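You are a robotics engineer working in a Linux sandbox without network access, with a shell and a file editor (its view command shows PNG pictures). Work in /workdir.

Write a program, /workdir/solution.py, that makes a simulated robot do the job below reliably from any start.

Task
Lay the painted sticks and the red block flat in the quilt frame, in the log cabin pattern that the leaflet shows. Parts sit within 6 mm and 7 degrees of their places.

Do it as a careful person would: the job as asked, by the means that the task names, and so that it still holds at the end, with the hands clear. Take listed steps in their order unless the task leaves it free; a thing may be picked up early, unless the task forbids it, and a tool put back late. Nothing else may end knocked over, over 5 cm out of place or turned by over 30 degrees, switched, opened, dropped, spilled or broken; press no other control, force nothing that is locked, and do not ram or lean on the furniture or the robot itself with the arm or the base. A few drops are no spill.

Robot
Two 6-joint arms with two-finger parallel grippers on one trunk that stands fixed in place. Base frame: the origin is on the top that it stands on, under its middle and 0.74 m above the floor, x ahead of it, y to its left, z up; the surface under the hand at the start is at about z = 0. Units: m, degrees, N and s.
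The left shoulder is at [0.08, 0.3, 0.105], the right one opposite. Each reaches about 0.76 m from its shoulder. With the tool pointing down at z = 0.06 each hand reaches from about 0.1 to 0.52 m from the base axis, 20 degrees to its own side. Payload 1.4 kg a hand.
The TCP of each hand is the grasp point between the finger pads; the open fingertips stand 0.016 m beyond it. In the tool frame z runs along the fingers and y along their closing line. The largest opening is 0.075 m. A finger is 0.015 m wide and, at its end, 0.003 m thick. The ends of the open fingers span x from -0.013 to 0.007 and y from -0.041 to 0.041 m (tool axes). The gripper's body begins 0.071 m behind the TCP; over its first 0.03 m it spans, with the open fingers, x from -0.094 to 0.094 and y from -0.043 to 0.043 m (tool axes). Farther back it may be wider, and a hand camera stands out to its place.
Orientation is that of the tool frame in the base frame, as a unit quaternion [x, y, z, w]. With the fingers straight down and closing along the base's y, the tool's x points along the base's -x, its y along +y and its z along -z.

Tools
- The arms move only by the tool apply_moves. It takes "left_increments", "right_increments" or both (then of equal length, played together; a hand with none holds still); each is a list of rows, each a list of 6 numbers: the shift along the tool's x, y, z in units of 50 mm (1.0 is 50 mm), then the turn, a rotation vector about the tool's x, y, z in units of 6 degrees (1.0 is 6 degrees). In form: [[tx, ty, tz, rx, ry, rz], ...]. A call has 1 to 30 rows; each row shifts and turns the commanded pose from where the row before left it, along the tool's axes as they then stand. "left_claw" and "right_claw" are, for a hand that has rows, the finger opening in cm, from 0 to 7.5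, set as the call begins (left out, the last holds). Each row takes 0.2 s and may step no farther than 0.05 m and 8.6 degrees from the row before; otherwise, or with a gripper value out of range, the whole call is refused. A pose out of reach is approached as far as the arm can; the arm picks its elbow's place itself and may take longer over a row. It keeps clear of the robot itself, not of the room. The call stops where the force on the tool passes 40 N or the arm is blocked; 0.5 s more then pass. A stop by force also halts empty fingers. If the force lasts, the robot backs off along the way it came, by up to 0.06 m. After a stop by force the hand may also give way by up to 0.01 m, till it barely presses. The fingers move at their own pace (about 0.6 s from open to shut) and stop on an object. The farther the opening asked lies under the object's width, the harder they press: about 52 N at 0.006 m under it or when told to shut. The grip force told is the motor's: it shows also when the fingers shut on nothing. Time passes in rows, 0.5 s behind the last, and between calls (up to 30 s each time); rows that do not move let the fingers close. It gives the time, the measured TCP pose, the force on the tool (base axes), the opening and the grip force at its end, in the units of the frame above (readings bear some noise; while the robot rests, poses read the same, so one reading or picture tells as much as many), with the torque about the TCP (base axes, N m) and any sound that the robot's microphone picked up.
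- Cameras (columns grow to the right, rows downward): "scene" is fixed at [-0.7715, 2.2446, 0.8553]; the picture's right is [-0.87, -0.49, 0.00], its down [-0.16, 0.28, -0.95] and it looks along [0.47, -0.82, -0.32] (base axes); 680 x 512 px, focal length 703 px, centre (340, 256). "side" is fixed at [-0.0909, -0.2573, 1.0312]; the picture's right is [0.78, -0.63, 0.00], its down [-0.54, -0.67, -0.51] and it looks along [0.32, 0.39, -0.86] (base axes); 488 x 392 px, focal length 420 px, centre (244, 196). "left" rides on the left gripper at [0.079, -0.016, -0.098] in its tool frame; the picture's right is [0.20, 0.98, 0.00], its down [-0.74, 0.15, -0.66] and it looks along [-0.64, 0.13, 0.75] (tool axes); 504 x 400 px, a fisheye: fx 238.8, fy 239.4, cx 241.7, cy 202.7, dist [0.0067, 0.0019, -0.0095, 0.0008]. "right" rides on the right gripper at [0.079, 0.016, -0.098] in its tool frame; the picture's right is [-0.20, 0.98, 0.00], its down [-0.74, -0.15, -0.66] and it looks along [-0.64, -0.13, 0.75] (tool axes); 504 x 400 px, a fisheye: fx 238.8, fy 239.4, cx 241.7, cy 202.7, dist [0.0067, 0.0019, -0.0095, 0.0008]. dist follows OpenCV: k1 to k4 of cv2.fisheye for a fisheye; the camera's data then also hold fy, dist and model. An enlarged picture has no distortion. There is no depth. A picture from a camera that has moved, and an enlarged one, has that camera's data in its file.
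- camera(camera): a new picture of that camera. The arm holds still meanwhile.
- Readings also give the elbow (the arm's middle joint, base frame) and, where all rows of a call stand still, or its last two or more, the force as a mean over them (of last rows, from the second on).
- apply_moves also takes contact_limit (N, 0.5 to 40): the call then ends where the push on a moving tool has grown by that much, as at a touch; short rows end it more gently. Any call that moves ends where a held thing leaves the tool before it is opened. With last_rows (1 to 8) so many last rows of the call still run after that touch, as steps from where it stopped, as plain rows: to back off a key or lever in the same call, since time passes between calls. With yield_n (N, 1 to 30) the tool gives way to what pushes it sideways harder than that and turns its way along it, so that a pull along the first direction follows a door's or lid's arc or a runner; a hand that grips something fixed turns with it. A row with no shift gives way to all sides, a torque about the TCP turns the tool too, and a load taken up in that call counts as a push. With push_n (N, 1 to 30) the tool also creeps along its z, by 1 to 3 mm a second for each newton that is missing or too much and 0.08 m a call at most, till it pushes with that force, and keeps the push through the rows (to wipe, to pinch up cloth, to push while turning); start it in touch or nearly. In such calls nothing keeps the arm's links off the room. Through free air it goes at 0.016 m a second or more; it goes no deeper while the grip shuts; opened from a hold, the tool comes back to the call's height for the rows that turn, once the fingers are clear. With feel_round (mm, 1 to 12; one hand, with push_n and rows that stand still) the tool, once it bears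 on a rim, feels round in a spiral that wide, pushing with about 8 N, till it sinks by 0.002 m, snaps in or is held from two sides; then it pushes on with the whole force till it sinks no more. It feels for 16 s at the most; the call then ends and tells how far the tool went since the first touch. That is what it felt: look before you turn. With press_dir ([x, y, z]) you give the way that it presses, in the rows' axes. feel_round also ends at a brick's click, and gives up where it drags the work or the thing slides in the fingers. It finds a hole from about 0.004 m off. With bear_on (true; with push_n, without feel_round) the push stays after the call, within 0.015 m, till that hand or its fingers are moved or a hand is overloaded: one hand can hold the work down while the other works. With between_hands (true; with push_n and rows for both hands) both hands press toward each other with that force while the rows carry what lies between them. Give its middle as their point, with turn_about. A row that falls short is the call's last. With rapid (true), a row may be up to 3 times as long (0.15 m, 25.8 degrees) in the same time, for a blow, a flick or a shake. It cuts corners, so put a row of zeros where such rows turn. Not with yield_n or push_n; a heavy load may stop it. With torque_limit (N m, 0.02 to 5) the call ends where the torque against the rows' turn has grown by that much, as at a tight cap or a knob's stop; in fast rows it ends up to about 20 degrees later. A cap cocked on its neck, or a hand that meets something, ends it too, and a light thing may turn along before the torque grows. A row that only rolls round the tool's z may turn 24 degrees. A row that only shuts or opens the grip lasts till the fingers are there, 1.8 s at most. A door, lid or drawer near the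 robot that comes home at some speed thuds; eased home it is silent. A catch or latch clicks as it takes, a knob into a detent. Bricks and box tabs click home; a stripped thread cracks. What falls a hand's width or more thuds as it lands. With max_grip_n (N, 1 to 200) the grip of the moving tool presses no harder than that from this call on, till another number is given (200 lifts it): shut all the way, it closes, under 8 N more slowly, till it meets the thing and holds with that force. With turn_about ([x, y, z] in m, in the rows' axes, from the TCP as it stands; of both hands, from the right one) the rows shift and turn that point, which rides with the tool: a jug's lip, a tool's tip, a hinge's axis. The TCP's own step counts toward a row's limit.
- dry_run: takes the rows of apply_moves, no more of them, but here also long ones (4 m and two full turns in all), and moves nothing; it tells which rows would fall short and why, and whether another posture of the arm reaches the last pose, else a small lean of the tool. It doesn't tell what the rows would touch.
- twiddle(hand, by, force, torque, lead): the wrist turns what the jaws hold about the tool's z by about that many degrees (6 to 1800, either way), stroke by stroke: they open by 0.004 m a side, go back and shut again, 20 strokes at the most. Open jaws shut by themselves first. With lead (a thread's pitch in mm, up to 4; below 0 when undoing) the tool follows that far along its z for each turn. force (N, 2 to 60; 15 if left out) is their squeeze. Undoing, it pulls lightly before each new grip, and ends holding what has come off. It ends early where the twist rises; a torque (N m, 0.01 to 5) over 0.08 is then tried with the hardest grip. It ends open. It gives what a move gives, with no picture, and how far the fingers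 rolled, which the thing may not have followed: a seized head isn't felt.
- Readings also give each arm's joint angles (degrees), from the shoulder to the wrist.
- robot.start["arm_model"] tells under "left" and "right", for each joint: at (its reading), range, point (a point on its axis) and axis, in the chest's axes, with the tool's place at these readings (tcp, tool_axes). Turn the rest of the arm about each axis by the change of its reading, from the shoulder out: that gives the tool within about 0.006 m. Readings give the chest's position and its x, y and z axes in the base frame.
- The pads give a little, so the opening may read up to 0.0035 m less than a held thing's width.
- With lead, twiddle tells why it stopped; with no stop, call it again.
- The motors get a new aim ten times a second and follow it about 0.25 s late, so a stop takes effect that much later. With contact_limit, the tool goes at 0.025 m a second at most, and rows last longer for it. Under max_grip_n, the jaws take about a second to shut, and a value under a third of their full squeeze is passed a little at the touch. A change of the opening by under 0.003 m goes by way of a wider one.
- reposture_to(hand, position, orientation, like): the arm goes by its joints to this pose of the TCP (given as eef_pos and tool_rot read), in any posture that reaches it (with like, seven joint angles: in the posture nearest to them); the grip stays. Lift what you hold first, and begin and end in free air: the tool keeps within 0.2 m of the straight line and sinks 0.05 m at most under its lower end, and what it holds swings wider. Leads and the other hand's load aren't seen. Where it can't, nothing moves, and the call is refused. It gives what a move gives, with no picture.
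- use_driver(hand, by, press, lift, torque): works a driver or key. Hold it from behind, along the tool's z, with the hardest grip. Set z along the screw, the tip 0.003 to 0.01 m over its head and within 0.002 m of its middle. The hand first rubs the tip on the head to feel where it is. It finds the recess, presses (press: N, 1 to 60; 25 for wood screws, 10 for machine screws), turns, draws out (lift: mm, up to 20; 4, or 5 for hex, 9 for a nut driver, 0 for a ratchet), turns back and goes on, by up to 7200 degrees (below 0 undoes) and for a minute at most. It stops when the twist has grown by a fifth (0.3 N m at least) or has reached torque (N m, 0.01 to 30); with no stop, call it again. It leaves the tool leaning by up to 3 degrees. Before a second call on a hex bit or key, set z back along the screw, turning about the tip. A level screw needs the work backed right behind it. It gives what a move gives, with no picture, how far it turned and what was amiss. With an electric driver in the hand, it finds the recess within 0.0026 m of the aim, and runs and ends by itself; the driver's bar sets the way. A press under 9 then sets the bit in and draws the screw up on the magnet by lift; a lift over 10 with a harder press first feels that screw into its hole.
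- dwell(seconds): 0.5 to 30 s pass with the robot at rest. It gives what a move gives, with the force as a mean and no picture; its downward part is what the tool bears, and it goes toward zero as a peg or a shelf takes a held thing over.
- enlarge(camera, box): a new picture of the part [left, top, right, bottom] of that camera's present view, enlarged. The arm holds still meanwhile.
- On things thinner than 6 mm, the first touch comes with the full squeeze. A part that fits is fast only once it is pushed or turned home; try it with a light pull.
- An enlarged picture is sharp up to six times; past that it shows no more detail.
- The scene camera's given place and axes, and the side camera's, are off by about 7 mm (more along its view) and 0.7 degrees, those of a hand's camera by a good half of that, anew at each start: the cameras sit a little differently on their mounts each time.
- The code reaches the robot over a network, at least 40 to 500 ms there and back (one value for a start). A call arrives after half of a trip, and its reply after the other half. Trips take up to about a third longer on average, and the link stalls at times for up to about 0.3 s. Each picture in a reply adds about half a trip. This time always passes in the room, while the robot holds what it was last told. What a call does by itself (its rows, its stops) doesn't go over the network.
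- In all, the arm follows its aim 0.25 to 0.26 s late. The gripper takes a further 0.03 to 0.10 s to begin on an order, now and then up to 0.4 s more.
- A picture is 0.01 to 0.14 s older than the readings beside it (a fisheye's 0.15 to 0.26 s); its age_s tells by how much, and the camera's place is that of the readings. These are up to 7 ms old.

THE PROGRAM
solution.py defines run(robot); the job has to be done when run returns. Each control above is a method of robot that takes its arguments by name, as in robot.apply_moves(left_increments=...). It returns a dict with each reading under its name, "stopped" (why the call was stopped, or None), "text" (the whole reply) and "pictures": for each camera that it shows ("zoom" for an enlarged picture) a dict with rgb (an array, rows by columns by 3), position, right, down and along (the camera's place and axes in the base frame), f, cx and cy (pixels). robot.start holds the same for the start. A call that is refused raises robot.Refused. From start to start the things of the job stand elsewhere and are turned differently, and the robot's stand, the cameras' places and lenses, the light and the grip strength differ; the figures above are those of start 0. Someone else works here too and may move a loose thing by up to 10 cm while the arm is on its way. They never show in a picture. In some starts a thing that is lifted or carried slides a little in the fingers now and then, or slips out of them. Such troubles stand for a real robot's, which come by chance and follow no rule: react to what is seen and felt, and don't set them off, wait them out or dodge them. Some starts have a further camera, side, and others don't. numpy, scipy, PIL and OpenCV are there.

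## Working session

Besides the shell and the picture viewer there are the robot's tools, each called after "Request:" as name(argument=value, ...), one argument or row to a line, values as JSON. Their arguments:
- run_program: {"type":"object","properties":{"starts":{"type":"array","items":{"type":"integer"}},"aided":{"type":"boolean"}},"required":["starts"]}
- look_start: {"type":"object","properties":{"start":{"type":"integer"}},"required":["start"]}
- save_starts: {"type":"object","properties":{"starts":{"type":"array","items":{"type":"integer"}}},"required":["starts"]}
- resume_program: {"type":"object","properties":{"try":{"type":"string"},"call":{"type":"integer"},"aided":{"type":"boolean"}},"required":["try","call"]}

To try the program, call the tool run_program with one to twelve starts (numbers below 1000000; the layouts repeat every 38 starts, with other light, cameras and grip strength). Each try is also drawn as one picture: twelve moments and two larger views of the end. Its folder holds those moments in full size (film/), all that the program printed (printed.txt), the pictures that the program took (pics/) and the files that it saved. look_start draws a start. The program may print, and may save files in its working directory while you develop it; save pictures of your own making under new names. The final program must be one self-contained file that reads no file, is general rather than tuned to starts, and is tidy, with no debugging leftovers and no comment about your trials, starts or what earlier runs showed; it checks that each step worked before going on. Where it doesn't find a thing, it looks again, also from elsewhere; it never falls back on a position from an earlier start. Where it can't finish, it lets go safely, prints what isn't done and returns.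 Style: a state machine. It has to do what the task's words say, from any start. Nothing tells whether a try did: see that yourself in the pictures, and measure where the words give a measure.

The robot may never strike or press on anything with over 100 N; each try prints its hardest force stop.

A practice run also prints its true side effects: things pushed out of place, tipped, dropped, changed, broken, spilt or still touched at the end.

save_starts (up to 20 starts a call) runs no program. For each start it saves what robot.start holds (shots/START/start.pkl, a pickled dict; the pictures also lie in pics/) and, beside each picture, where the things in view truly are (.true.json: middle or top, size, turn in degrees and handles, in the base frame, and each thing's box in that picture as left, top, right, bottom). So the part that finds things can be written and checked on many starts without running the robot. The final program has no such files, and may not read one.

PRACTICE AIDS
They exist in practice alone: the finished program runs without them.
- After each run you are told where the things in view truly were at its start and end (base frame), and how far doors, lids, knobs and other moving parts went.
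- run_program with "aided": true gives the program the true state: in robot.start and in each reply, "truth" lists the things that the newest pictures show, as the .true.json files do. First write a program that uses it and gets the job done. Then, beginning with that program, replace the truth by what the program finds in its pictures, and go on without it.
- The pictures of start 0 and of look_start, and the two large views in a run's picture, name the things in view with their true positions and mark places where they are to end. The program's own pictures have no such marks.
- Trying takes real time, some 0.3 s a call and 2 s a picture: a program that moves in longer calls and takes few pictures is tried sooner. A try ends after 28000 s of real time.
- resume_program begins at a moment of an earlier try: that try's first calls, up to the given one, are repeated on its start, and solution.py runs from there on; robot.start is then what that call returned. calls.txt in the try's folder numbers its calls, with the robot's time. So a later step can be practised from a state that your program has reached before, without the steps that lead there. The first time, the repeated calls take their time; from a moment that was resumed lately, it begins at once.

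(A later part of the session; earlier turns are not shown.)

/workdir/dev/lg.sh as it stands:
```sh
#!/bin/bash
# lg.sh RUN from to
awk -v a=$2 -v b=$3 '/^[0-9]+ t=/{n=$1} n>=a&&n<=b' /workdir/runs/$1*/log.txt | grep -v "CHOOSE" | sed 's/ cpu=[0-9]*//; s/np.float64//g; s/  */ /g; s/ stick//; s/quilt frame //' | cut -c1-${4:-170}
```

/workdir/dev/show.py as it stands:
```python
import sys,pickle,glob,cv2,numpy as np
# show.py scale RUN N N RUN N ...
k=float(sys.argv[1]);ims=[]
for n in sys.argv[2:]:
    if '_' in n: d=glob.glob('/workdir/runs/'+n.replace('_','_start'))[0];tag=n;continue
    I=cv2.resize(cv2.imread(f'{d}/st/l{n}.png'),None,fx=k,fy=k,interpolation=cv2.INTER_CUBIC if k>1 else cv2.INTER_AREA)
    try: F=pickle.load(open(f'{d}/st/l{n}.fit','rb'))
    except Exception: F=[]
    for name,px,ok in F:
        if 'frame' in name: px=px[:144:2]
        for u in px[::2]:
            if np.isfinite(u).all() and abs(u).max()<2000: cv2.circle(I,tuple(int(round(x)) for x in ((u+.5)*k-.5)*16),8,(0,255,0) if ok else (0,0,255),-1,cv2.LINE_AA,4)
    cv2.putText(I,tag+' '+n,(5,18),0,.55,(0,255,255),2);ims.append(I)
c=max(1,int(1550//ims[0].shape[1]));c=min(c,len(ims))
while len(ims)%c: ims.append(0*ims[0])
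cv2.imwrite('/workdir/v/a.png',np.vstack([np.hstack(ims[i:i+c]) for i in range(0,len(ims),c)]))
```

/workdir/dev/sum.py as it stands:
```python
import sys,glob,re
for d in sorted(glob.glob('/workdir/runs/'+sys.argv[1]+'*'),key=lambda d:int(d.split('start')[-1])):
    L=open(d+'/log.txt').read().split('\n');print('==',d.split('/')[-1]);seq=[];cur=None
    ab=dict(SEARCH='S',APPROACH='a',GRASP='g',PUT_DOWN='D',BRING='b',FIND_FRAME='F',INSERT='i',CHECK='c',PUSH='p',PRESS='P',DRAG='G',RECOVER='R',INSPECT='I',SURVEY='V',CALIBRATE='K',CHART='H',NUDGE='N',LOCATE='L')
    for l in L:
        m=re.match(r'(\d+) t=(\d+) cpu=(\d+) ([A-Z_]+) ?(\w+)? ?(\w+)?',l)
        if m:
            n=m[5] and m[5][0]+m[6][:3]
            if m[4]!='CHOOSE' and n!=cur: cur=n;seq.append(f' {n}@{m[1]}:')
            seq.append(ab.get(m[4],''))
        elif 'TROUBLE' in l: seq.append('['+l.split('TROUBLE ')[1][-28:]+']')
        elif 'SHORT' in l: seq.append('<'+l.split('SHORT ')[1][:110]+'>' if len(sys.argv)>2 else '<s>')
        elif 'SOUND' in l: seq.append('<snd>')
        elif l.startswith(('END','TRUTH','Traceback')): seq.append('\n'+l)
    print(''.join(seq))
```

Request:
run_program(
  starts=[9,39,40,41,43,46,48,51],
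  aided=true,
)

```text
start 9: the program ran to its end; ended at 1833 s after 773 calls; force stops 0; side effects: none; picture: runs/019_start9/film.png
truly, at the start (base frame, m): quilt frame middle [0.313, 0.086, 0.01], turned -88.0 degrees; red block middle [0.397, 0.475, 0.014], turned 88.0 degrees; short yellow stick middle [0.197, 0.226, 0.009], turned -16.0 degrees; long yellow stick middle [0.45, 0.461, 0.014], turned 75.0 degrees; short teal stick middle [0.23, -0.122, 0.014], turned -95.0 degrees; long teal stick middle [0.479, 0.01, 0.009], turned -16.0 degrees; short pink stick middle [0.232, 0.303, 0.014], turned 90.0 degrees; long pink stick middle [0.263, 0.624, 0.009], turned 56.0 degrees; short purple stick middle [0.071, -0.056, 0.009], turned 85.0 degrees; long purple stick middle [0.399, -0.122, 0.014], turned 24.0 degrees; short beige stick middle [0.272, 0.435, 0.014], turned 0.0 degrees; long beige stick middle [0.388, 0.302, 0.014], turned 152.0 degrees; short blue stick middle [0.295, -0.192, 0.014], turned -171.0 degrees; long blue stick middle [0.411, -0.293, 0.014], turned 0.0 degrees; short white stick middle [0.29, 0.485, 0.014], turned 0.0 degrees; long white stick middle [0.377, 0.378, 0.014], turned -177.0 degrees
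truly, at the end (base frame, m): quilt frame middle [0.313, 0.086, 0.01], turned -88.0 degrees; red block middle [0.312, 0.084, 0.02], turned 1.0 degrees; short yellow stick middle [0.314, 0.058, 0.02], turned -178.0 degrees; long yellow stick middle [0.34, 0.077, 0.02], turned 93.0 degrees; short teal stick middle [0.32, 0.115, 0.02], turned 2.0 degrees; long teal stick middle [0.285, 0.084, 0.02], turned 92.0 degrees; short pink stick middle [0.313, 0.04, 0.02], turned 2.0 degrees; long pink stick middle [0.358, 0.081, 0.02], turned 91.0 degrees; short purple stick middle [0.32, 0.133, 0.02], turned -178.0 degrees; long purple stick middle [0.267, 0.084, 0.02], turned -88.0 degrees; short beige stick middle [0.315, 0.022, 0.02], turned 2.0 degrees; long beige stick middle [0.377, 0.081, 0.02], turned 92.0 degrees; short blue stick middle [0.321, 0.151, 0.02], turned 2.0 degrees; long blue stick middle [0.25, 0.084, 0.02], turned -88.0 degrees; short white stick middle [0.316, 0.005, 0.02], turned 2.0 degrees; long white stick middle [0.395, 0.081, 0.02], turned -88.0 degrees
short pink stick: it does not show clearly in the fingers
long teal stick: it does not show clearly in the fingers
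short teal stick: it does not show clearly in the fingers
long yellow stick: it does not show clearly in the fingers
long yellow stick: it does not show clearly in the fingers
short yellow stick: it does not show clearly in the fingers
short yellow stick: it does not show clearly in the fingers
All parts lie in the frame.

start 39: the program ran to its end; ended at 1721 s after 801 calls; force stops 0; side effects: none; picture: runs/019_start39/film.png
truly, at the start (base frame, m): quilt frame middle [0.213, 0.009, 0.01], turned 94.0 degrees; red block middle [0.117, 0.205, 0.009], turned -154.0 degrees; short yellow stick middle [0.38, 0.125, 0.009], turned 66.0 degrees; long yellow stick middle [0.589, 0.42, 0.009], turned -167.0 degrees; short teal stick middle [0.133, -0.233, 0.009], turned 130.0 degrees; long teal stick middle [0.482, 0.085, 0.009], turned 132.0 degrees; short pink stick middle [0.334, 0.51, 0.009], turned -14.0 degrees; long pink stick middle [0.284, 0.267, 0.014], turned -100.0 degrees; short purple stick middle [0.249, -0.271, 0.014], turned -169.0 degrees; long purple stick middle [0.384, -0.065, 0.009], turned 113.0 degrees; short beige stick middle [0.272, 0.335, 0.014], turned 0.0 degrees; long beige stick middle [0.439, 0.209, 0.014], turned -156.0 degrees; short blue stick middle [0.3, -0.17, 0.014], turned 1.0 degrees; long blue stick middle [0.41, -0.37, 0.014], turned 0.0 degrees; short white stick middle [0.29, 0.385, 0.014], turned 0.0 degrees; long white stick middle [0.401, 0.285, 0.014], turned 0.0 degrees
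truly, at the end (base frame, m): quilt frame middle [0.213, 0.009, 0.01], turned 94.0 degrees; red block middle [0.117, 0.205, 0.009], turned -154.0 degrees; short yellow stick middle [0.38, 0.125, 0.009], turned 66.0 degrees; long yellow stick middle [0.589, 0.42, 0.009], turned -167.0 degrees; short teal stick middle [0.133, -0.233, 0.009], turned 130.0 degrees; long teal stick middle [0.482, 0.085, 0.009], turned 132.0 degrees; short pink stick middle [0.334, 0.51, 0.009], turned -14.0 degrees; long pink stick middle [0.284, 0.267, 0.014], turned -100.0 degrees; short purple stick middle [0.279, -0.274, 0.025], turned -137.0 degrees; long purple stick middle [0.383, -0.064, 0.009], turned 113.0 degrees; short beige stick middle [0.216, -0.055, 0.02], turned 4.0 degrees; long beige stick middle [0.276, 0.004, 0.02], turned -86.0 degrees; short blue stick middle [0.218, 0.074, 0.02], turned -176.0 degrees; long blue stick middle [0.149, 0.005, 0.02], turned -86.0 degrees; short white stick middle [0.219, -0.072, 0.02], turned 4.0 degrees; long white stick middle [0.295, 0.006, 0.02], turned 94.0 degrees
short blue stick: it does not show clearly in the fingers
long purple stick: it is not to be seen
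long purple stick: it is not to be seen
long purple stick: it is not to be seen
long purple stick: it is not to be seen
long purple stick: it is not to be seen
long purple stick: it is not to be seen
long purple stick: it is not to be seen
long purple stick: it is not to be seen

start 40: the program ran to its end; ended at 972 s after 451 calls; force stops 0; side effects: none; picture: runs/019_start40/film.png
truly, at the start (base frame, m): quilt frame middle [0.368, 0.24, 0.01], turned 167.0 degrees; red block middle [0.568, 0.566, 0.009], turned 169.0 degrees; short yellow stick middle [0.223, 0.736, 0.009], turned 173.0 degrees; long yellow stick middle [0.347, 0.756, 0.009], turned 79.0 degrees; short teal stick middle [0.299, -0.139, 0.014], turned 92.0 degrees; long teal stick middle [0.446, 0.03, 0.014], turned 0.0 degrees; short pink stick middle [0.182, 0.258, 0.009], turned 83.0 degrees; long pink stick middle [0.317, 0.637, 0.014], turned 151.0 degrees; short purple stick middle [0.114, 0.088, 0.009], turned 89.0 degrees; long purple stick middle [0.428, -0.02, 0.014], turned 0.0 degrees; short beige stick middle [0.315, 0.575, 0.014], turned 174.0 degrees; long beige stick middle [0.419, 0.485, 0.014], turned 0.0 degrees; short blue stick middle [0.431, -0.198, 0.009], turned 0.0 degrees; long blue stick middle [0.41, -0.12, 0.014], turned 0.0 degrees; short white stick middle [0.124, 0.53, 0.009], turned 109.0 degrees; long white stick middle [0.401, 0.535, 0.014], turned 0.0 degrees
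truly, at the end (base frame, m): quilt frame middle [0.352, 0.268, 0.01], turned 169.0 degrees; red block middle [0.568, 0.566, 0.009], turned 169.0 degrees; short yellow stick middle [0.223, 0.736, 0.009], turned 173.0 degrees; long yellow stick middle [0.347, 0.756, 0.009], turned 79.0 degrees; short teal stick middle [0.423, 0.175, 0.044], turned -79.0 degrees; long teal stick middle [0.273, -0.063, 0.024], turned -79.0 degrees; short pink stick middle [0.182, 0.258, 0.009], turned 83.0 degrees; long pink stick middle [0.317, 0.637, 0.014], turned 151.0 degrees; short purple stick middle [0.078, 0.091, 0.009], turned 51.0 degrees; long purple stick middle [0.342, -0.009, 0.022], turned -137.0 degrees; short beige stick middle [0.315, 0.575, 0.014], turned 174.0 degrees; long beige stick middle [0.419, 0.485, 0.014], turned 0.0 degrees; short blue stick middle [0.322, 0.313, 0.031], turned 76.0 degrees; long blue stick middle [0.29, 0.279, 0.02], turned -101.0 degrees; short white stick middle [0.336, 0.188, 0.02], turned -11.0 degrees; long white stick middle [0.43, 0.242, 0.02], turned 79.0 degrees
long blue stick: the fingers did not get it
short blue stick: the fingers came down on something
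short blue stick: the frame does not show below it
short blue stick: the frame does not show below it
short blue stick: the left arm stays 7 mm off its mark
short blue stick: the left arm was stopped: stopped in row 7 (left hand): the held thing left the tool; the commanded pose is now the measured one
short blue stick: it is not to be seen
short blue stick: it is not to be seen

start 41: the program ran to its end; ended at 1493 s after 823 calls; force stops 0; side effects: none; picture: runs/019_start41/film.png
truly, at the start (base frame, m): quilt frame middle [0.252, 0.303, 0.01], turned -90.0 degrees; red block middle [0.588, 0.597, 0.009], turned 30.0 degrees; short yellow stick middle [0.202, 0.481, 0.014], turned -96.0 degrees; long yellow stick middle [0.254, 0.544, 0.014], turned 153.0 degrees; short teal stick middle [0.42, -0.164, 0.009], turned 27.0 degrees; long teal stick middle [0.407, 0.102, 0.014], turned -1.0 degrees; short pink stick middle [0.079, 0.584, 0.009], turned 161.0 degrees; long pink stick middle [0.242, 0.692, 0.014], turned -7.0 degrees; short purple stick middle [0.104, 0.167, 0.009], turned -105.0 degrees; long purple stick middle [0.388, 0.052, 0.014], turned -1.0 degrees; short beige stick middle [0.222, 0.635, 0.014], turned 0.0 degrees; long beige stick middle [0.389, 0.502, 0.014], turned 14.0 degrees; short blue stick middle [0.241, 0.055, 0.014], turned -1.0 degrees; long blue stick middle [0.368, -0.047, 0.014], turned -1.0 degrees; short white stick middle [0.292, 0.798, 0.009], turned -31.0 degrees; long white stick middle [0.351, 0.585, 0.014], turned 0.0 degrees
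truly, at the end (base frame, m): quilt frame middle [0.252, 0.303, 0.01], turned -90.0 degrees; red block middle [0.614, 0.578, 0.009], turned 29.0 degrees; short yellow stick middle [0.25, 0.275, 0.02], turned -176.0 degrees; long yellow stick middle [0.278, 0.292, 0.02], turned 91.0 degrees; short teal stick middle [0.259, 0.329, 0.02], turned -180.0 degrees; long teal stick middle [0.223, 0.301, 0.02], turned -90.0 degrees; short pink stick middle [0.25, 0.256, 0.02], turned 0.0 degrees; long pink stick middle [0.298, 0.294, 0.02], turned -90.0 degrees; short purple stick middle [0.26, 0.348, 0.02], turned 0.0 degrees; long purple stick middle [0.205, 0.303, 0.02], turned -90.0 degrees; short beige stick middle [0.252, 0.239, 0.02], turned 0.0 degrees; long beige stick middle [0.315, 0.294, 0.02], turned 90.0 degrees; short blue stick middle [0.26, 0.367, 0.02], turned -180.0 degrees; long blue stick middle [0.188, 0.302, 0.02], turned -90.0 degrees; short white stick middle [0.251, 0.221, 0.02], turned -180.0 degrees; long white stick middle [0.333, 0.294, 0.02], turned 90.0 degrees
short blue stick: it does not show clearly in the fingers
short teal stick: it does not show clearly in the fingers
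short teal stick: it does not show clearly in the fingers
long yellow stick: it does not show clearly in the fingers
short yellow stick: it does not show clearly in the fingers
short yellow stick: the fingers came down on something
red block: the fingers did not get it
red block: the fingers came down on something
red block: the fingers did not get it

start 43: the program ran to its end; ended at 1166 s after 550 calls; force stops 0; side effects: none; picture: runs/019_start43/film.png
truly, at the start (base frame, m): quilt frame middle [0.209, 0.096, 0.01], turned -10.0 degrees; red block middle [0.479, 0.153, 0.009], turned 155.0 degrees; short yellow stick middle [0.482, 0.583, 0.009], turned 32.0 degrees; long yellow stick middle [0.443, 0.276, 0.014], turned -69.0 degrees; short teal stick middle [0.533, -0.198, 0.009], turned -96.0 degrees; long teal stick middle [0.446, -0.12, 0.014], turned 0.0 degrees; short pink stick middle [0.271, 0.367, 0.014], turned -21.0 degrees; long pink stick middle [0.35, 0.27, 0.014], turned 163.0 degrees; short purple stick middle [0.118, -0.168, 0.009], turned 70.0 degrees; long purple stick middle [0.428, -0.17, 0.014], turned 0.0 degrees; short beige stick middle [0.158, 0.414, 0.009], turned 96.0 degrees; long beige stick middle [0.29, 0.455, 0.014], turned 3.0 degrees; short blue stick middle [0.259, -0.236, 0.014], turned 105.0 degrees; long blue stick middle [0.457, 0.034, 0.009], turned 101.0 degrees; short white stick middle [0.32, 0.609, 0.009], turned 153.0 degrees; long white stick middle [0.459, 0.412, 0.014], turned -74.0 degrees
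truly, at the end (base frame, m): quilt frame middle [0.209, 0.096, 0.01], turned -10.0 degrees; red block middle [0.479, 0.153, 0.009], turned 155.0 degrees; short yellow stick middle [0.482, 0.583, 0.009], turned 32.0 degrees; long yellow stick middle [0.443, 0.276, 0.014], turned -69.0 degrees; short teal stick middle [0.533, -0.198, 0.009], turned -96.0 degrees; long teal stick middle [0.446, -0.12, 0.014], turned 0.0 degrees; short pink stick middle [0.271, 0.367, 0.014], turned -21.0 degrees; long pink stick middle [0.35, 0.27, 0.014], turned 163.0 degrees; short purple stick middle [0.118, -0.168, 0.009], turned 70.0 degrees; long purple stick middle [0.428, -0.17, 0.014], turned 0.0 degrees; short beige stick middle [0.198, 0.036, 0.02], turned -9.0 degrees; long beige stick middle [0.27, 0.077, 0.02], turned 80.0 degrees; short blue stick middle [0.23, 0.158, 0.02], turned 170.0 degrees; long blue stick middle [0.146, 0.107, 0.02], turned -100.0 degrees; short white stick middle [0.195, 0.016, 0.02], turned -10.0 degrees; long white stick middle [0.288, 0.074, 0.02], turned -100.0 degrees
long purple stick: the left arm fell short of its mark
long purple stick: the left arm fell short of its mark
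long purple stick: the left arm fell short of its mark
long purple stick: the left arm fell short of its mark
long purple stick: the left arm fell short of its mark
long purple stick: the left arm fell short of its mark
long purple stick: the left arm fell short of its mark
long purple stick: the left arm fell short of its mark
long purple stick: the left arm fell short of its mark

start 46: the program ran to its end; ended at 1778 s after 842 calls; force stops 0; side effects: bq hearth is still touched; picture: runs/019_start46/film.png
truly, at the start (base frame, m): quilt frame middle [0.282, 0.226, 0.01], turned -90.0 degrees; red block middle [0.214, 0.702, 0.009], turned -136.0 degrees; short yellow stick middle [0.634, 0.551, 0.009], turned -39.0 degrees; long yellow stick middle [0.496, 0.357, 0.009], turned 119.0 degrees; short teal stick middle [0.233, -0.16, 0.014], turned -13.0 degrees; long teal stick middle [0.413, 0.04, 0.014], turned 91.0 degrees; short pink stick middle [0.236, 0.452, 0.014], turned -160.0 degrees; long pink stick middle [0.364, 0.475, 0.014], turned -17.0 degrees; short purple stick middle [0.263, -0.12, 0.014], turned 0.0 degrees; long purple stick middle [0.45, 0.247, 0.009], turned 48.0 degrees; short beige stick middle [0.511, 0.726, 0.009], turned -166.0 degrees; long beige stick middle [0.353, 0.362, 0.009], turned -1.0 degrees; short blue stick middle [0.281, -0.02, 0.014], turned 0.0 degrees; long blue stick middle [0.464, -0.241, 0.009], turned 30.0 degrees; short white stick middle [0.29, 0.635, 0.014], turned 0.0 degrees; long white stick middle [0.385, 0.549, 0.014], turned 179.0 degrees
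truly, at the end (base frame, m): quilt frame middle [0.282, 0.226, 0.01], turned -90.0 degrees; red block middle [0.285, 0.216, 0.057], turned 123.0 degrees; short yellow stick middle [0.283, 0.199, 0.02], turned 180.0 degrees; long yellow stick middle [0.311, 0.219, 0.02], turned 90.0 degrees; short teal stick middle [0.293, 0.255, 0.02], turned 0.0 degrees; long teal stick middle [0.256, 0.228, 0.02], turned -91.0 degrees; short pink stick middle [0.282, 0.18, 0.02], turned -180.0 degrees; long pink stick middle [0.329, 0.219, 0.02], turned -90.0 degrees; short purple stick middle [0.292, 0.273, 0.02], turned -180.0 degrees; long purple stick middle [0.236, 0.227, 0.02], turned -90.0 degrees; short beige stick middle [0.282, 0.163, 0.02], turned -180.0 degrees; long beige stick middle [0.346, 0.219, 0.02], turned 90.0 degrees; short blue stick middle [0.29, 0.29, 0.02], turned -180.0 degrees; long blue stick middle [0.218, 0.226, 0.02], turned -90.0 degrees; short white stick middle [0.283, 0.145, 0.02], turned 0.0 degrees; long white stick middle [0.364, 0.217, 0.02], turned -90.0 degrees
long teal stick: it does not show clearly in the fingers
long yellow stick: it does not show clearly in the fingers
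short yellow stick: it does not show clearly in the fingers
red block: it does not show clearly in the fingers
red block: it does not show clearly in the fingers
red block: it did not go down
red block: it did not go down
red block: it did not go down
red block: it does not show clearly in the fingers
red block: its first end did not dip in
red block: it did not go down

start 48: the program ran to its end; ended at 1670 s after 840 calls; force stops 0; side effects: none; picture: runs/019_start48/film.png
truly, at the start (base frame, m): quilt frame middle [0.328, 0.299, 0.01], turned -90.0 degrees; red block middle [0.135, 0.485, 0.009], turned -19.0 degrees; short yellow stick middle [0.555, 0.695, 0.009], turned -36.0 degrees; long yellow stick middle [0.245, 0.6, 0.014], turned -171.0 degrees; short teal stick middle [0.335, -0.206, 0.009], turned -33.0 degrees; long teal stick middle [0.446, 0.08, 0.014], turned 0.0 degrees; short pink stick middle [0.141, 0.396, 0.009], turned 134.0 degrees; long pink stick middle [0.421, 0.663, 0.014], turned -110.0 degrees; short purple stick middle [0.105, -0.042, 0.009], turned 91.0 degrees; long purple stick middle [0.409, -0.106, 0.014], turned -176.0 degrees; short beige stick middle [0.07, 0.575, 0.009], turned 47.0 degrees; long beige stick middle [0.483, 0.315, 0.009], turned -82.0 degrees; short blue stick middle [0.429, 0.164, 0.009], turned 1.0 degrees; long blue stick middle [0.41, -0.07, 0.014], turned 0.0 degrees; short white stick middle [0.4, 0.543, 0.014], turned 174.0 degrees; long white stick middle [0.481, 0.778, 0.009], turned 23.0 degrees
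truly, at the end (base frame, m): quilt frame middle [0.328, 0.299, 0.01], turned -90.0 degrees; red block middle [0.107, 0.506, 0.009], turned 12.0 degrees; short yellow stick middle [0.327, 0.271, 0.02], turned -177.0 degrees; long yellow stick middle [0.356, 0.288, 0.02], turned -90.0 degrees; short teal stick middle [0.336, 0.327, 0.02], turned 1.0 degrees; long teal stick middle [0.3, 0.298, 0.02], turned -90.0 degrees; short pink stick middle [0.327, 0.252, 0.02], turned 0.0 degrees; long pink stick middle [0.373, 0.291, 0.02], turned -90.0 degrees; short purple stick middle [0.338, 0.345, 0.02], turned 180.0 degrees; long purple stick middle [0.282, 0.298, 0.02], turned 90.0 degrees; short beige stick middle [0.329, 0.235, 0.02], turned 0.0 degrees; long beige stick middle [0.392, 0.29, 0.02], turned -90.0 degrees; short blue stick middle [0.339, 0.363, 0.02], turned 180.0 degrees; long blue stick middle [0.264, 0.3, 0.02], turned -90.0 degrees; short white stick middle [0.328, 0.217, 0.02], turned 0.0 degrees; long white stick middle [0.41, 0.289, 0.02], turned 90.0 degrees
long blue stick: the fingers did not get it
short blue stick: the fingers did not get it
short teal stick: it does not show clearly in the fingers
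short teal stick: it does not show clearly in the fingers
short yellow stick: it does not show clearly in the fingers
short yellow stick: it does not show clearly in the fingers
red block: it does not show clearly in the fingers
red block: it does not show clearly in the fingers
red block: it does not show clearly in the fingers
red block: it does not show clearly in the fingers
red block: it does not show clearly in the fingers

start 51: the program ran to its end; ended at 464 s after 333 calls; force stops 0; side effects: none; picture: runs/019_start51/film.png
truly, at the start (base frame, m): quilt frame middle [0.217, 0.103, 0.01], turned 93.0 degrees; red block middle [0.493, 0.137, 0.009], turned 54.0 degrees; short yellow stick middle [0.433, 0.037, 0.009], turned 40.0 degrees; long yellow stick middle [0.399, 0.577, 0.009], turned -92.0 degrees; short teal stick middle [0.265, -0.288, 0.014], turned 85.0 degrees; long teal stick middle [0.305, -0.066, 0.014], turned -174.0 degrees; short pink stick middle [0.309, 0.288, 0.014], turned 142.0 degrees; long pink stick middle [0.428, 0.444, 0.014], turned 143.0 degrees; short purple stick middle [0.186, -0.16, 0.009], turned 90.0 degrees; long purple stick middle [0.435, -0.165, 0.014], turned -1.0 degrees; short beige stick middle [0.415, 0.283, 0.014], turned -156.0 degrees; long beige stick middle [0.291, 0.566, 0.009], turned -1.0 degrees; short blue stick middle [0.288, -0.163, 0.014], turned -1.0 degrees; long blue stick middle [0.416, -0.264, 0.014], turned -1.0 degrees; short white stick middle [0.29, 0.485, 0.014], turned 0.0 degrees; long white stick middle [0.401, 0.385, 0.014], turned 0.0 degrees
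truly, at the end (base frame, m): quilt frame middle [0.217, 0.103, 0.01], turned 93.0 degrees; red block middle [0.493, 0.137, 0.009], turned 54.0 degrees; short yellow stick middle [0.433, 0.037, 0.009], turned 40.0 degrees; long yellow stick middle [0.399, 0.577, 0.009], turned -92.0 degrees; short teal stick middle [0.265, -0.288, 0.014], turned 85.0 degrees; long teal stick middle [0.305, -0.066, 0.014], turned -174.0 degrees; short pink stick middle [0.309, 0.288, 0.014], turned 142.0 degrees; long pink stick middle [0.428, 0.444, 0.014], turned 143.0 degrees; short purple stick middle [0.186, -0.16, 0.009], turned 90.0 degrees; long purple stick middle [0.435, -0.165, 0.014], turned -1.0 degrees; short beige stick middle [0.415, 0.283, 0.014], turned -156.0 degrees; long beige stick middle [0.291, 0.566, 0.009], turned -1.0 degrees; short blue stick middle [0.288, -0.163, 0.014], turned -1.0 degrees; long blue stick middle [0.416, -0.264, 0.014], turned -1.0 degrees; short white stick middle [0.29, 0.485, 0.014], turned 0.0 degrees; long white stick middle [0.401, 0.385, 0.014], turned 0.0 degrees
```

```bash
cd /workdir; python dev/sum.py 019
```

```text
== 019_start9
VKH lbla@92:agDagbicpc sbla@141:agbicpc lwhi@177:agDagbicpc swhi@225:agbicpcpc lblu@265:agDagbicpc sblu@315:agbicpc lbei@349:agbicpc sbei@378:agbicpc lpur@410:agDagbicPcpc spur@466:agbicpc lpin@503:agDagbicpc spin@550:agbicpc ltea@585:aagbicpc stea@617:agbicpc lyel@648:agDagbicpc syel@694:agDagbicpc rblo@742:agbiPc
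END 772 1832.0 laid 17 troubles 0
TRUTH n 15 worst mm/deg/tilt [2.5 1.  0. ]
== 019_start39
VKH lbla@98:agDagbicpc sbla@157:agbicpc lwhi@194:agDagbicpc swhi@242:agbicpc lblu@275:agDagbicpc sblu@328:agbicpc lbei@368:agbicpc sbei@406:agbicpc lpur@438:aS[it is not to be seen]RS[it is not to be seen]RS[it is not to be seen]RS[it is not to be seen]RS[it is not to be seen]RS[it is not to be seen]RS[it is not to be seen]RS[it is not to be seen]R
END 800 1720.5 laid 8 troubles 8
TRUTH n 15 worst mm/deg/tilt [559.  81.   4.]
== 019_start40
VKH lbla@98:agbicpc sbla@134:agbicpc lwhi@166:agbicpc swhi@199:agbicpc lblu@231:ag[the fingers did not get it]Raagbicpc sblu@273:ag[ngers came down on something]RagDagbF<snd>bi[frame does not show below it]Rbi[frame does not show below it]RbFbi[ arm stays 7 mm off its mark]RD[pose is now the measured one]RS[it is not to be seen]RS[it is not to be seen]RS
END 450 970.5 laid 5 troubles 8
TRUTH n 15 worst mm/deg/tilt [510.3  87.   90. ]
== 019_start41
VKH lbla@94:agbicpc sbla@142:agDagbicpc lwhi@199:agbicpc swhi@227:agDagbicpc lblu@278:agbicpc sblu@319:agbicpc lbei@355:agbicpc sbei@386:agbicpc lpur@420:agbicpc spur@458:agbicpc lpin@497:agbicpc spin@531:agbicpc ltea@571:agbicpc stea@613:agDagbicpc lyel@662:agbic<s>pcpc syel@701:agbicp[ngers came down on something]Rcpc rblo@747:aag[the fingers did not get it]RaGag[ngers came down on something]Rag[the fingers did not get it]RaGG
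END 822 1492.4 laid 16 troubles 4
TRUTH n 15 worst mm/deg/tilt [454.7  29.    0. ]
== 019_start43
VKH lbla@99:agDagbicpc sbla@154:agbicpc lwhi@192:agbicpc swhi@227:agbicpcpc lblu@268:agDagbicpc sblu@321:agbicacPcpcGcpc lbei@394:agbicpc sbei@430:agbicpcpc lpur@472:ag<s>[t arm fell short of its mark]Rag<s>[t arm fell short of its mark]Rag<s>[t arm fell short of its mark]Rag<s>[t arm fell short of its mark]Rag<s>[t arm fell short of its mark]Rag<s>[t arm fell short of its mark]Rag<s>[t arm fell short of its mark]Rag<s>[t arm fell short of its mark]Rag<s>[t arm fell short of its mark]
END 549 1165.6 laid 8 troubles 9
TRUTH n 15 worst mm/deg/tilt [584.4  86.   90. ]
== 019_start46
VKH lbla@90:agDagbicpcpc sbla@155:agbicpc lwhi@194:agbicpc swhi@225:agbicpc lblu@255:agDagbicpc sblu@307:agbicpc lbei@345:agbicpc sbei@379:agbicpc lpur@416:agbicpc spur@452:agbicpc lpin@490:agbicpc spin@526:agbicpc ltea@555:agbicpcpc stea@597:agbicpc lyel@633:agbicpc syel@666:agDagbicpc rblo@717:agbDaagbi[it did not go down]Rbi[it did not go down]Rbi[it did not go down]RDaagbi[its first end did not dip in]Rbi[it did not go down]R
END 841 1776.9 laid 16 troubles 5
TRUTH n 15 worst mm/deg/tilt [38.3 33.   6. ]
== 019_start48
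VKH lbla@88:agbicpc sbla@119:agDagbicpc lwhi@162:agDagbicpc swhi@206:agDagbicpc lblu@251:ag[the fingers did not get it]Raagbicpc sblu@298:ag[the fingers did not get it]RaagDagbicpc lbei@354:agbicpc sbei@384:agbicpc lpur@414:agbicpc spur@446:agbicpc lpin@481:agbicpc spin@514:agDagbicpc ltea@585:agbicpc stea@616:agDagbicpc lyel@660:agbicpc syel@692:GagDagbicpc rblo@750:agbDaagbDaagbDaagbDaagbD
END 839 1669.8 laid 16 troubles 2
TRUTH n 15 worst mm/deg/tilt [303.  12.   0.]
== 019_start51
VKH lbla@92:agDagDagDagDagDagDagDagDagD
END 332 463.9 laid 0 troubles 0
TRUTH n 15 worst mm/deg/tilt [505.7  87.    0. ]
```

View /workdir/runs/019_start9/film.png

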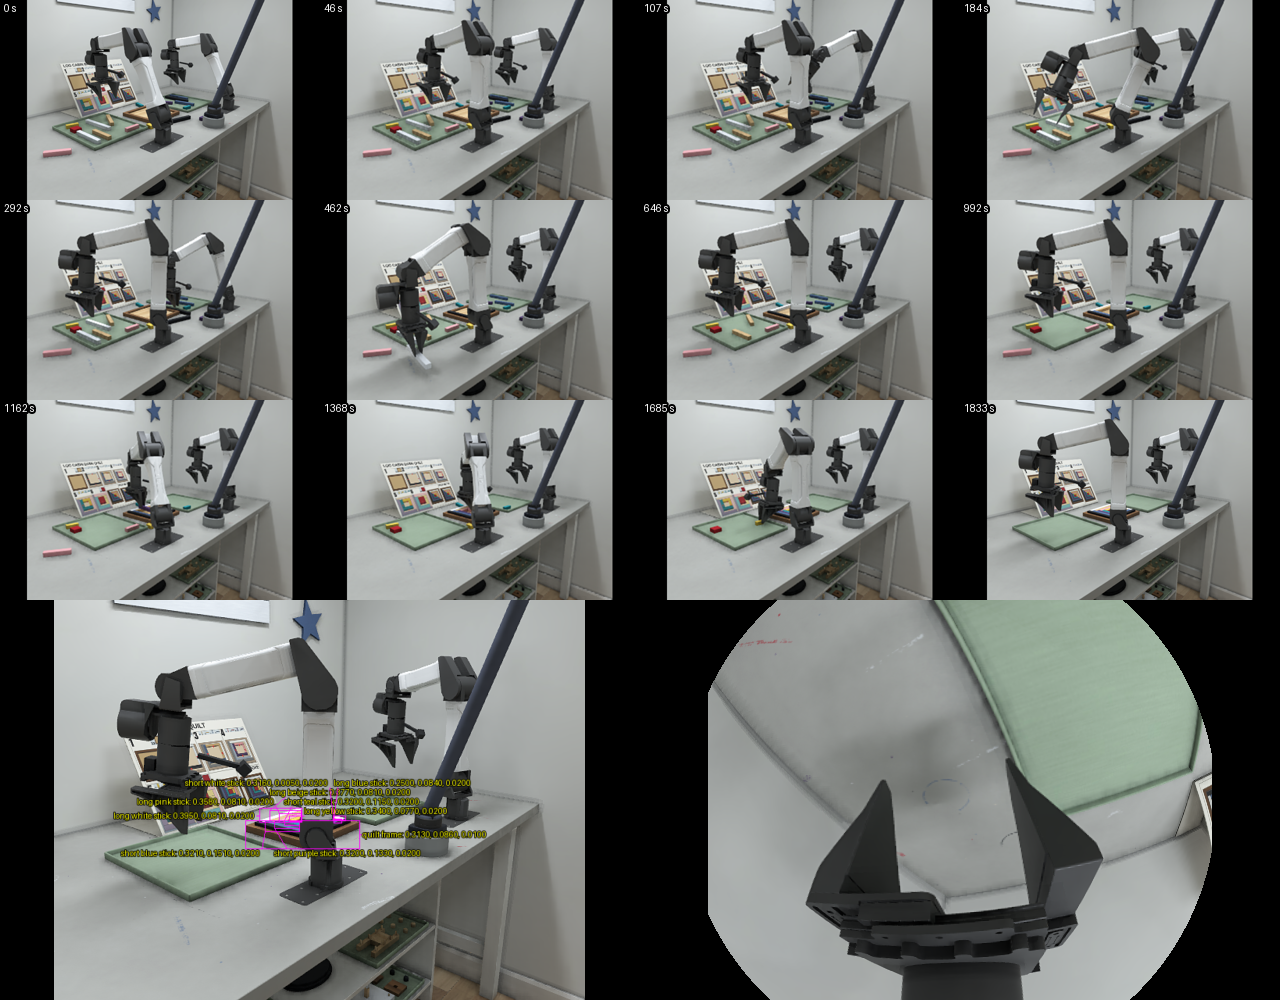

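```bash
cd /workdir; ls runs/019_start9 runs/019_start9/film; cat start0/pics/000_side.true.json 2>/dev/null | head -c 600; ls start0/pics
```

```text
runs/019_start9:
calls.txt
film
film.png
log.txt
moves.pkl
pics
printed.txt
solution.py
st

runs/019_start9/film:
00_0s.png
01_46s.png
02_107s.png
03_184s.png
04_292s.png
05_462s.png
06_646s.png
07_992s.png
08_1162s.png
09_1368s.png
10_1685s.png
11_1833s.png
000_left.json
000_left.png
000_right.json
000_right.png
000_scene.json
000_scene.png
000_side.json
000_side.png
```

View /workdir/start0/pics/000_side.png

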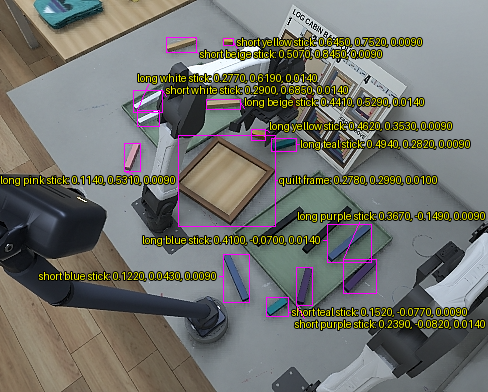

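```bash
cd /workdir; dev/lg.sh 019_start40 228 345 150
```

```text
229 t=520 CHECK short white 
 look 231 left tcp [303.2 176.1 113.5]
 fit frame d [-0.1 -0.2 -0.9 0.2 0.1 0. ] 13.2/14.9 0.82 firm str 0.4
 fit part short white d [-0.1 0.8 0.9 -0.1 -0.7 0.1] vis [1. 1. 1. 1.] sup [0.7 1. 1. 1. ] str 0.7
 offset [-0.1 0.8 0.9 -0.1 -0.7 0.1]
231 t=523 PLAN long blue 
231 t=523 APPROACH long blue at [ 413.9 -120.6 13.5] yaw -0 left direct grasp [-8. 0. 15.4] z [0.5, 0.0, -0.87] open 35
 look 233 left tcp [ 407.1 -131.4 90.1]
233 t=527 GRASP long blue 
 go 235 settle miss [0.6 0.9 1.5] F [-5.1, 9.0, -2.2]
 go 236 settle miss [ 1.6 2.3 -3.8] F [3.4, -6.3, 1.2]
 go 237 settle miss [ 0.5 0.5 -0.8] F [-1.6, 2.8, -2.3]
 go 238 grasp miss [ 1.5 1.7 -2.8] F [4.6, -7.0, 1.0]
 fingers 239 0.0 -> 0.0
 TROUBLE the fingers did not get it
239 t=539 RECOVER long blue 
 anchor 241 recover
241 t=542 PLAN long blue 
241 t=542 APPROACH long blue at [ 413.5 -120.6 12.9] yaw -0 left direct grasp [-39.5 0. 15.6] z [0.38, 0.0, -0.92] open 35
 look 243 left tcp [ 387.5 -121.8 112.7]
243 t=544 PLAN long blue 
243 t=544 APPROACH long blue at [408. -64.4 14.1] yaw 11 left direct grasp [-20.8 0. 15.5] z [0.26, 0.0, -0.97] open 35
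 look 245 left tcp [390.1 -73.6 122.3]
245 t=548 GRASP long blue 
 go 247 settle miss [ 0.6 -0.9 3.8] F [-3.3, 3.7, -1.2]
 go 248 settle miss [-1.8 -1.3 -1.1] F [0.8, -1.6, 0.5]
 go 249 settle miss [-0.4 -0.4 1.6] F [-5.2, 6.5, -2.4]
 go 250 grasp miss [-1.1 -1.3 -0.1] F [4.5, -5.1, 0.6]
 fingers 251 0.0 -> 16.5
 DEV 252 [-0.1 -1.4 0. -0.1 -0.3 0. ] q [-48.4 50.5 33.6 86.5 -12.7 -56.4]
 look 253 left tcp [388.3 -70.4 49.6]
 fit hold long blue st d [-0.3 0.4 -0.2 -0.1 -0.1 -0.1] vis [0. 0.6 1. 0.2] sup [0. 0.6 1. 0.2] str 0.2
 fit hold long blue st d [ 0.4 0.4 -0.6 -0.2 -0.5 -0.3] vis [0. 0.6 1. 0.2] sup [0. 0.5 1. 0.2] str 0.3
253 t=562 BRING long blue 
 look 255 left tcp [360.7 254.2 199.6]
 fit frame d [-0.5 0.6 -2. -0.1 0.5 -0.3] 13.4/16.1 0.74 firm str 1.0
255 t=568 INSERT long blue 
 way ((-1, 0), (0.026000000000000002))
 look 257 left tcp [337.3 265.5 61.3]
 fit hold long blue st d [-0.1 -0.9 0.4 0.1 0.5 0. ] vis [0. 0.6 1. 0.2] sup [0. 0.5 0.7 0.1] str 0.8
 fit hold long blue st d [-2.6 -0.8 1.1 0.1 2.3 0.5] vis [0. 0.6 1. 0.2] sup [0. 0.6 0.7 0.2] str 0.5
 fit frame d [ 0.5 0.1 -0.5 -0.2 0.3 0.5] 12.8/15.0 0.86 firm str 0.6
 go 258 settle miss [-0.8 -0.4 -0.7] F [0.2, -0.6, 1.5]
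 go 259 insert miss [-1. 0.4 -1.6] F [0.8, -0.3, 1.5]
 go 260 insert miss [-2.1 -1.9 -0.1] F [-4.2, -1.1, -1.5]
 go 261 insert miss [-1.6 -1.5 -0.6] F [4.1, 1.2, 1.8]
 go 262 insert miss [-0.7 -0.4 1.7] F [1.7, 0.4, 4.6]
 look 263 left tcp [341.3 268.8 32.9]
 fit hold long blue st d [-0.3 0.6 -0.1 -0.2 -0.2 -0.1] vis [0. 0.6 1. 0.2] sup [0. 0.6 1. 0.2] str 0.3
 fit hold long blue st d [ 0.2 0.6 -0.3 -0.2 -0.5 -0.3] vis [0. 0.6 1. 0.2] sup [0. 0.6 0.8 0.2] str 0.2
 fingers 264 25.0 -> 24.5
 go 265 let_go miss [-0.9 1.1 0.1] F [0.3, -0.9, -2.5]
265 t=588 CHECK long blue 
 look 267 left tcp [323.8 272.5 109.6]
 fit frame d [ 0. 0.7 -1.2 -0.1 -0. -0.1] 16.9/19.3 0.80 firm str 0.6
 fit part long blue st d [ 0.6 -2.5 1.6 -0.2 0.1 0.5] vis [1. 1. 1. 1.] sup [1. 1. 1. 1.] str 0.8
 offset [ 0.6 23.5 1.6 -0.2 0.1 0.5]
267 t=593 PUSH long blue 
 go 269 push miss [-0.4 0.5 -0.3] F [-0.6, 0.6, 2.0]
 go 270 push miss [ 1.3 0.1 -0.4] F [3.5, -0.1, 1.8]
 go 271 push miss [-0.4 0.1 0.1] F [-0.1, -0.5, -2.7]
271 t=606 CHECK long blue 
 look 273 left tcp [314.8 258.3 125.6]
 fit frame d [ 0.1 -0. -1.3 0.1 0.1 0. ] 17.4/18.6 0.86 firm str 0.6
 fit part long blue st d [ 0.5 -2.1 2. -0.2 0.2 0.3] vis [1. 1. 1. 1.] sup [1. 1. 1. 1.] str 1.0
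 offset [ 0.5 -2.1 2. -0.2 0.2 0.3]
273 t=612 PLAN short blue 
273 t=612 APPROACH short blue at [ 432. -196.7 11. ] yaw -1 right RELAY grasp [-2.1 0. 14.6] z [0.13, 0.0, -0.99] open 35
 look 276 right tcp [ 428.8 -195.9 89.6]
276 t=620 GRASP short blue 
 go 278 settle miss [ 1.1 -0.2 0.4] F [-6.2, -1.2, -0.9]
 go 279 grasp miss [1.4 1.5 7. ] F [4.8, 1.7, 7.2]
 TROUBLE the fingers came down on something
279 t=626 RECOVER short blue 
 fingers 280 39.0 -> 38.5
 anchor 282 recover
282 t=631 PLAN short blue 
282 t=631 APPROACH short blue at [ 434. -198.3 8.9] yaw -0 right RELAY grasp [ 0. 0. 14.] z [0.0, 0.0, -1.0] open 35
 look 284 right tcp [ 431. -202.3 94. ]
284 t=634 GRASP short blue 
 go 286 settle miss [0.9 0.9 2.1] F [-3.3, -0.2, -0.7]
 go 287 settle miss [-0.6 1.5 -0.1] F [1.9, 0.3, 1.7]
 go 288 settle miss [ 0.7 0.9 -0.5] F [2.1, -0.1, 1.7]
 go 289 grasp miss [-1.7 0.5 -0.6] F [-1.2, -0.1, 1.6]
 fingers 290 0.0 -> 21.6
 look 292 right tcp [ 435.4 -197.7 40.8]
 fit hold short blue s d [-0. -2.5 0.6 0.3 0.1 0.1] vis [0. 0.5 1. 0.5] sup [0. 0.5 1. 0.5] str 0.8
292 t=652 PUT_DOWN short blue 
 DEV 293 [-0. 0. 0.2 2.7 0.3 -0.7] q [ 58.7 25.4 76.2 76.8 -1.1 -62. ]
 anchor 294 resync
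 look 295 right tcp [282.3 -0.7 46.9]
 fit hold short blue s d [ 2.6 0. 0.2 -0.1 0.1 -0.2] vis [0. 0.5 1. 0.5] sup [0. 0.3 1. 0.3] str 0.2
 fit hold short blue s d [ 2.2 0.1 0.3 -0.1 1.3 -0.4] vis [0. 0.5 1. 0.5] sup [0. 0.4 1. 0.3] str 0.2
 go 296 put_down miss [ 1.6 7. -2.5] F [0.3, 2.8, -0.1]
 fingers 297 25.0 -> 24.7
 go 298 let_go miss [-0.4 0.8 -1.6] F [0.4, -0.3, -2.4]
298 t=666 PLAN short blue 
298 t=666 APPROACH short blue at [281.8 -2.7 14. ] yaw 119 left direct grasp [ 0. -0. 14.5] z [-0.0, 0.0, -1.0] open 35
 look 301 left tcp [284.2 -10.6 107.2]
301 t=678 GRASP short blue 
 go 303 settle miss [ 0.2 -0.9 2.4] F [-2.0, 4.4, -1.4]
 go 304 settle miss [-1.1 0.8 -1.1] F [-4.5, 3.7, -0.3]
 go 305 settle miss [-0.8 0.8 0.3] F [-2.7, 3.9, -1.9]
 go 306 grasp miss [1.4 0.4 0.1] F [-0.5, 0.2, 2.0]
 fingers 307 0.0 -> 21.7
 look 309 left tcp [286. -0.7 40.2]
 fit hold short blue s d [-1. -2.2 0.4 0.3 -0.1 -0.9] vis [1. 0.5 0. 0.6] sup [1. 0.4 0. 0.3] str 0.5
 fit hold short blue s d [-0.6 -2.6 0.8 0.5 -0.6 -0.3] vis [1. 0.6 0. 0.6] sup [1. 0.5 0. 0.4] str 0.5
309 t=695 BRING short blue 
 DEV 310 [ 0.1 -1.4 -0.9 -0.1 1.4 -0.3] q [ -9.7 11. 74.2 95.1 -16.6 7.1]
 anchor 311 resync
 look 312 left tcp [345.4 303.5 151. ]
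 fit frame d [ 0. 0.1 -0.2 -0. -0. 1.5] 0.9/18.9 0.00 WEAK str 0.1
 DEV 313 [ 0.1 -0.2 -0.1 -1.4 4.3 1.4] q [-5.7 12.1 77.4 89. -4.9 10.1]
 anchor 314 resync
 look 315 left tcp [353. 294.5 122.7]
 fit frame d [-5.4 2.1 -0.5 -0. -0. 0.2] 0.2/15.7 0.01 WEAK str 0.2
315 t=704 FIND_FRAME short blue 
 DEV 316 [-0.5 -1.4 0.1 -0.7 2. 0. ] q [-20.6 -0. 87. 87.4 -10.1 1.1]
 anchor 317 resync
 look 318 left tcp [308.6 238.9 138.6]
 fit frame d [-4.8 19.1 2.2 0.7 0. 1. ] 3.6/18.0 0.04 WEAK str 1.4
 SOUND 319 heard: thud
 look 320 left tcp [326.3 226.1 179.9]
 fit frame d [-21.7 22.1 -1.2 0.1 0.1 1.5] 10.8/15.3 0.57 firm str 0.6
320 t=714 BRING short blue 
 look 322 left tcp [332.4 294.9 176.2]
 fit frame d [ 0.1 -0.3 -0.7 0.4 0.8 -0. ] 13.0/20.5 0.39 WEAK str 1.5
 look 324 left tcp [325.2 282.3 146.1]
 fit frame d [-0. -1. -0.9 0.4 0.8 -0.1] 15.0/22.1 0.54 firm str 1.5
324 t=723 INSERT short blue 
 way ((-1, 0), (0.011))
 DEV 325 [ 0.3 1.5 -0.4 -2.6 -1.3 -0.2] q [-0.4 23.8 74.6 89.7 -1.4 11.4]
 anchor 326 resync
 look 327 left tcp [362.6 308.1 75.9]
 fit hold short blue s d [ 0.5 0.6 0. -0.1 -0. 0.2] vis [1. 0.4 0. 0.5] sup [1. 0.1 0. 0.1] str 0.1
 fit hold short blue s d [ 7.4 1.3 -0.7 -0.2 -2. -0.7] vis [1. 0.4 0.2 0.6] sup [0.8 0.2 0. 0.1] str 0.4
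 fit frame d [-0.6 0.5 -0. 1. 1.1 -0. ] 10.1/18.1 0.43 WEAK str 2.2
 TROUBLE the frame does not show below it
327 t=727 RECOVER short blue 
 anchor 328 recover
 look 329 left tcp [362.3 307.6 75.9]
 fit hold short blue s d [ 0.5 0.6 -0. -0.1 -0. 0.2] vis [1. 0.4 0. 0.5] sup [1. 0.2 0. 0.1] str 0.1
 fit hold short blue s d [ 7.5 1.4 -0.6 -0.1 -2.6 -0.6] vis [1. 0.4 0.3 0.6] sup [1. 0.1 0. 0.1] str 0.4
329 t=729 BRING short blue 
 look 331 left tcp [321.7 313.9 158. ]
 fit frame d [-0.3 0.3 -0.6 0.5 0.8 -0. ] 11.3/18.6 0.42 WEAK str 1.7
 look 333 left tcp [298.7 357.6 168.9]
 fit frame d [-0.6 0.6 -0.9 0.2 0.6 -0.1] 15.6/23.3 0.49 firm str 1.3
333 t=735 INSERT short blue 
 way ((-1, 0), (0.026000000000000002))
 DEV 334 [-0.8 1.3 -0.1 -0.8 0.5 -0.2] q [-2. 23.3 75.5 87.6 -2. 10.2]
 anchor 335 resync
 look 336 left tcp [367.8 302.8 73.4]
 fit hold short blue s d [ 0.5 0.6 0.2 -0.2 -0.2 -0.1] vis [1. 0.4 0. 0.5] sup [0.8 0.3 0. 0.1] str 0.3
 fit hold short blue s d [ 0. 1.3 -0.2 -0.2 -3.8 -0.4] vis [1. 0.4 0. 0.5] sup [0. 0.3 0. 0.1] str 0.6
 fit frame d [ 0.1 -0. -0.1 0.8 1.1 0.3] 9.9/18.3 0.44 WEAK str 2.2
 TROUBLE the frame does not show below it
336 t=739 RECOVER short blue 
 anchor 337 recover
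 look 338 left tcp [367.9 303.1 73.3]
 fit hold short blue s d [ 0.3 0.5 -0. -0.1 -0.1 -0.4] vis [1. 0.4 0. 0.5] sup [0.7 0.3 0. 0. ] str 0.2
 fit hold short blue s d [ 0.1 1.5 -0.4 -0.2 -6.3 -1.1] vis [1. 0.4 0. 0.5] sup [0. 0.4 0. 0.1] str 1.1
338 t=741 BRING short blue 
 look 340 left tcp [358.6 323.7 104. ]
 fit frame d [ 0.3 -0.2 -0.6 -0. 0.9 -0. ] 10.1/18.2 0.39 WEAK str 1.8
 look 342 left tcp [345. 306.8 126.7]
 fit frame d [ 0.5 -0.2 -1. 0.9 0.7 -0. ] 10.1/18.3 0.44 WEAK str 1.8
342 t=747 FIND_FRAME short blue 
 look 344 left tcp [350.6 261.4 137.9]
 fit frame d [ 0.4 -0.4 -0.6 0.3 0.9 0.3] 15.0/22.0 0.53 firm str 1.8
344 t=750 BRING short blue 
 look 346 left tcp [324.1 309.8 159.2]
 fit frame d [-0. 0.7 -1.1 0.5 0.9 -0.3] 9.5/16.6 0.39 WEAK str 1.7
 look 348 left tcp [328. 215. 201.5]
 fit frame d [ 0.1 0.3 -1.8 0.3 0.5 -0.2] 15.4/19.6 0.70 firm str 0.9
```

```bash
cd /workdir; python dev/show.py 0.75 019_40 233 243 276 284 292 295 301 309
```

```text
(no output)
```

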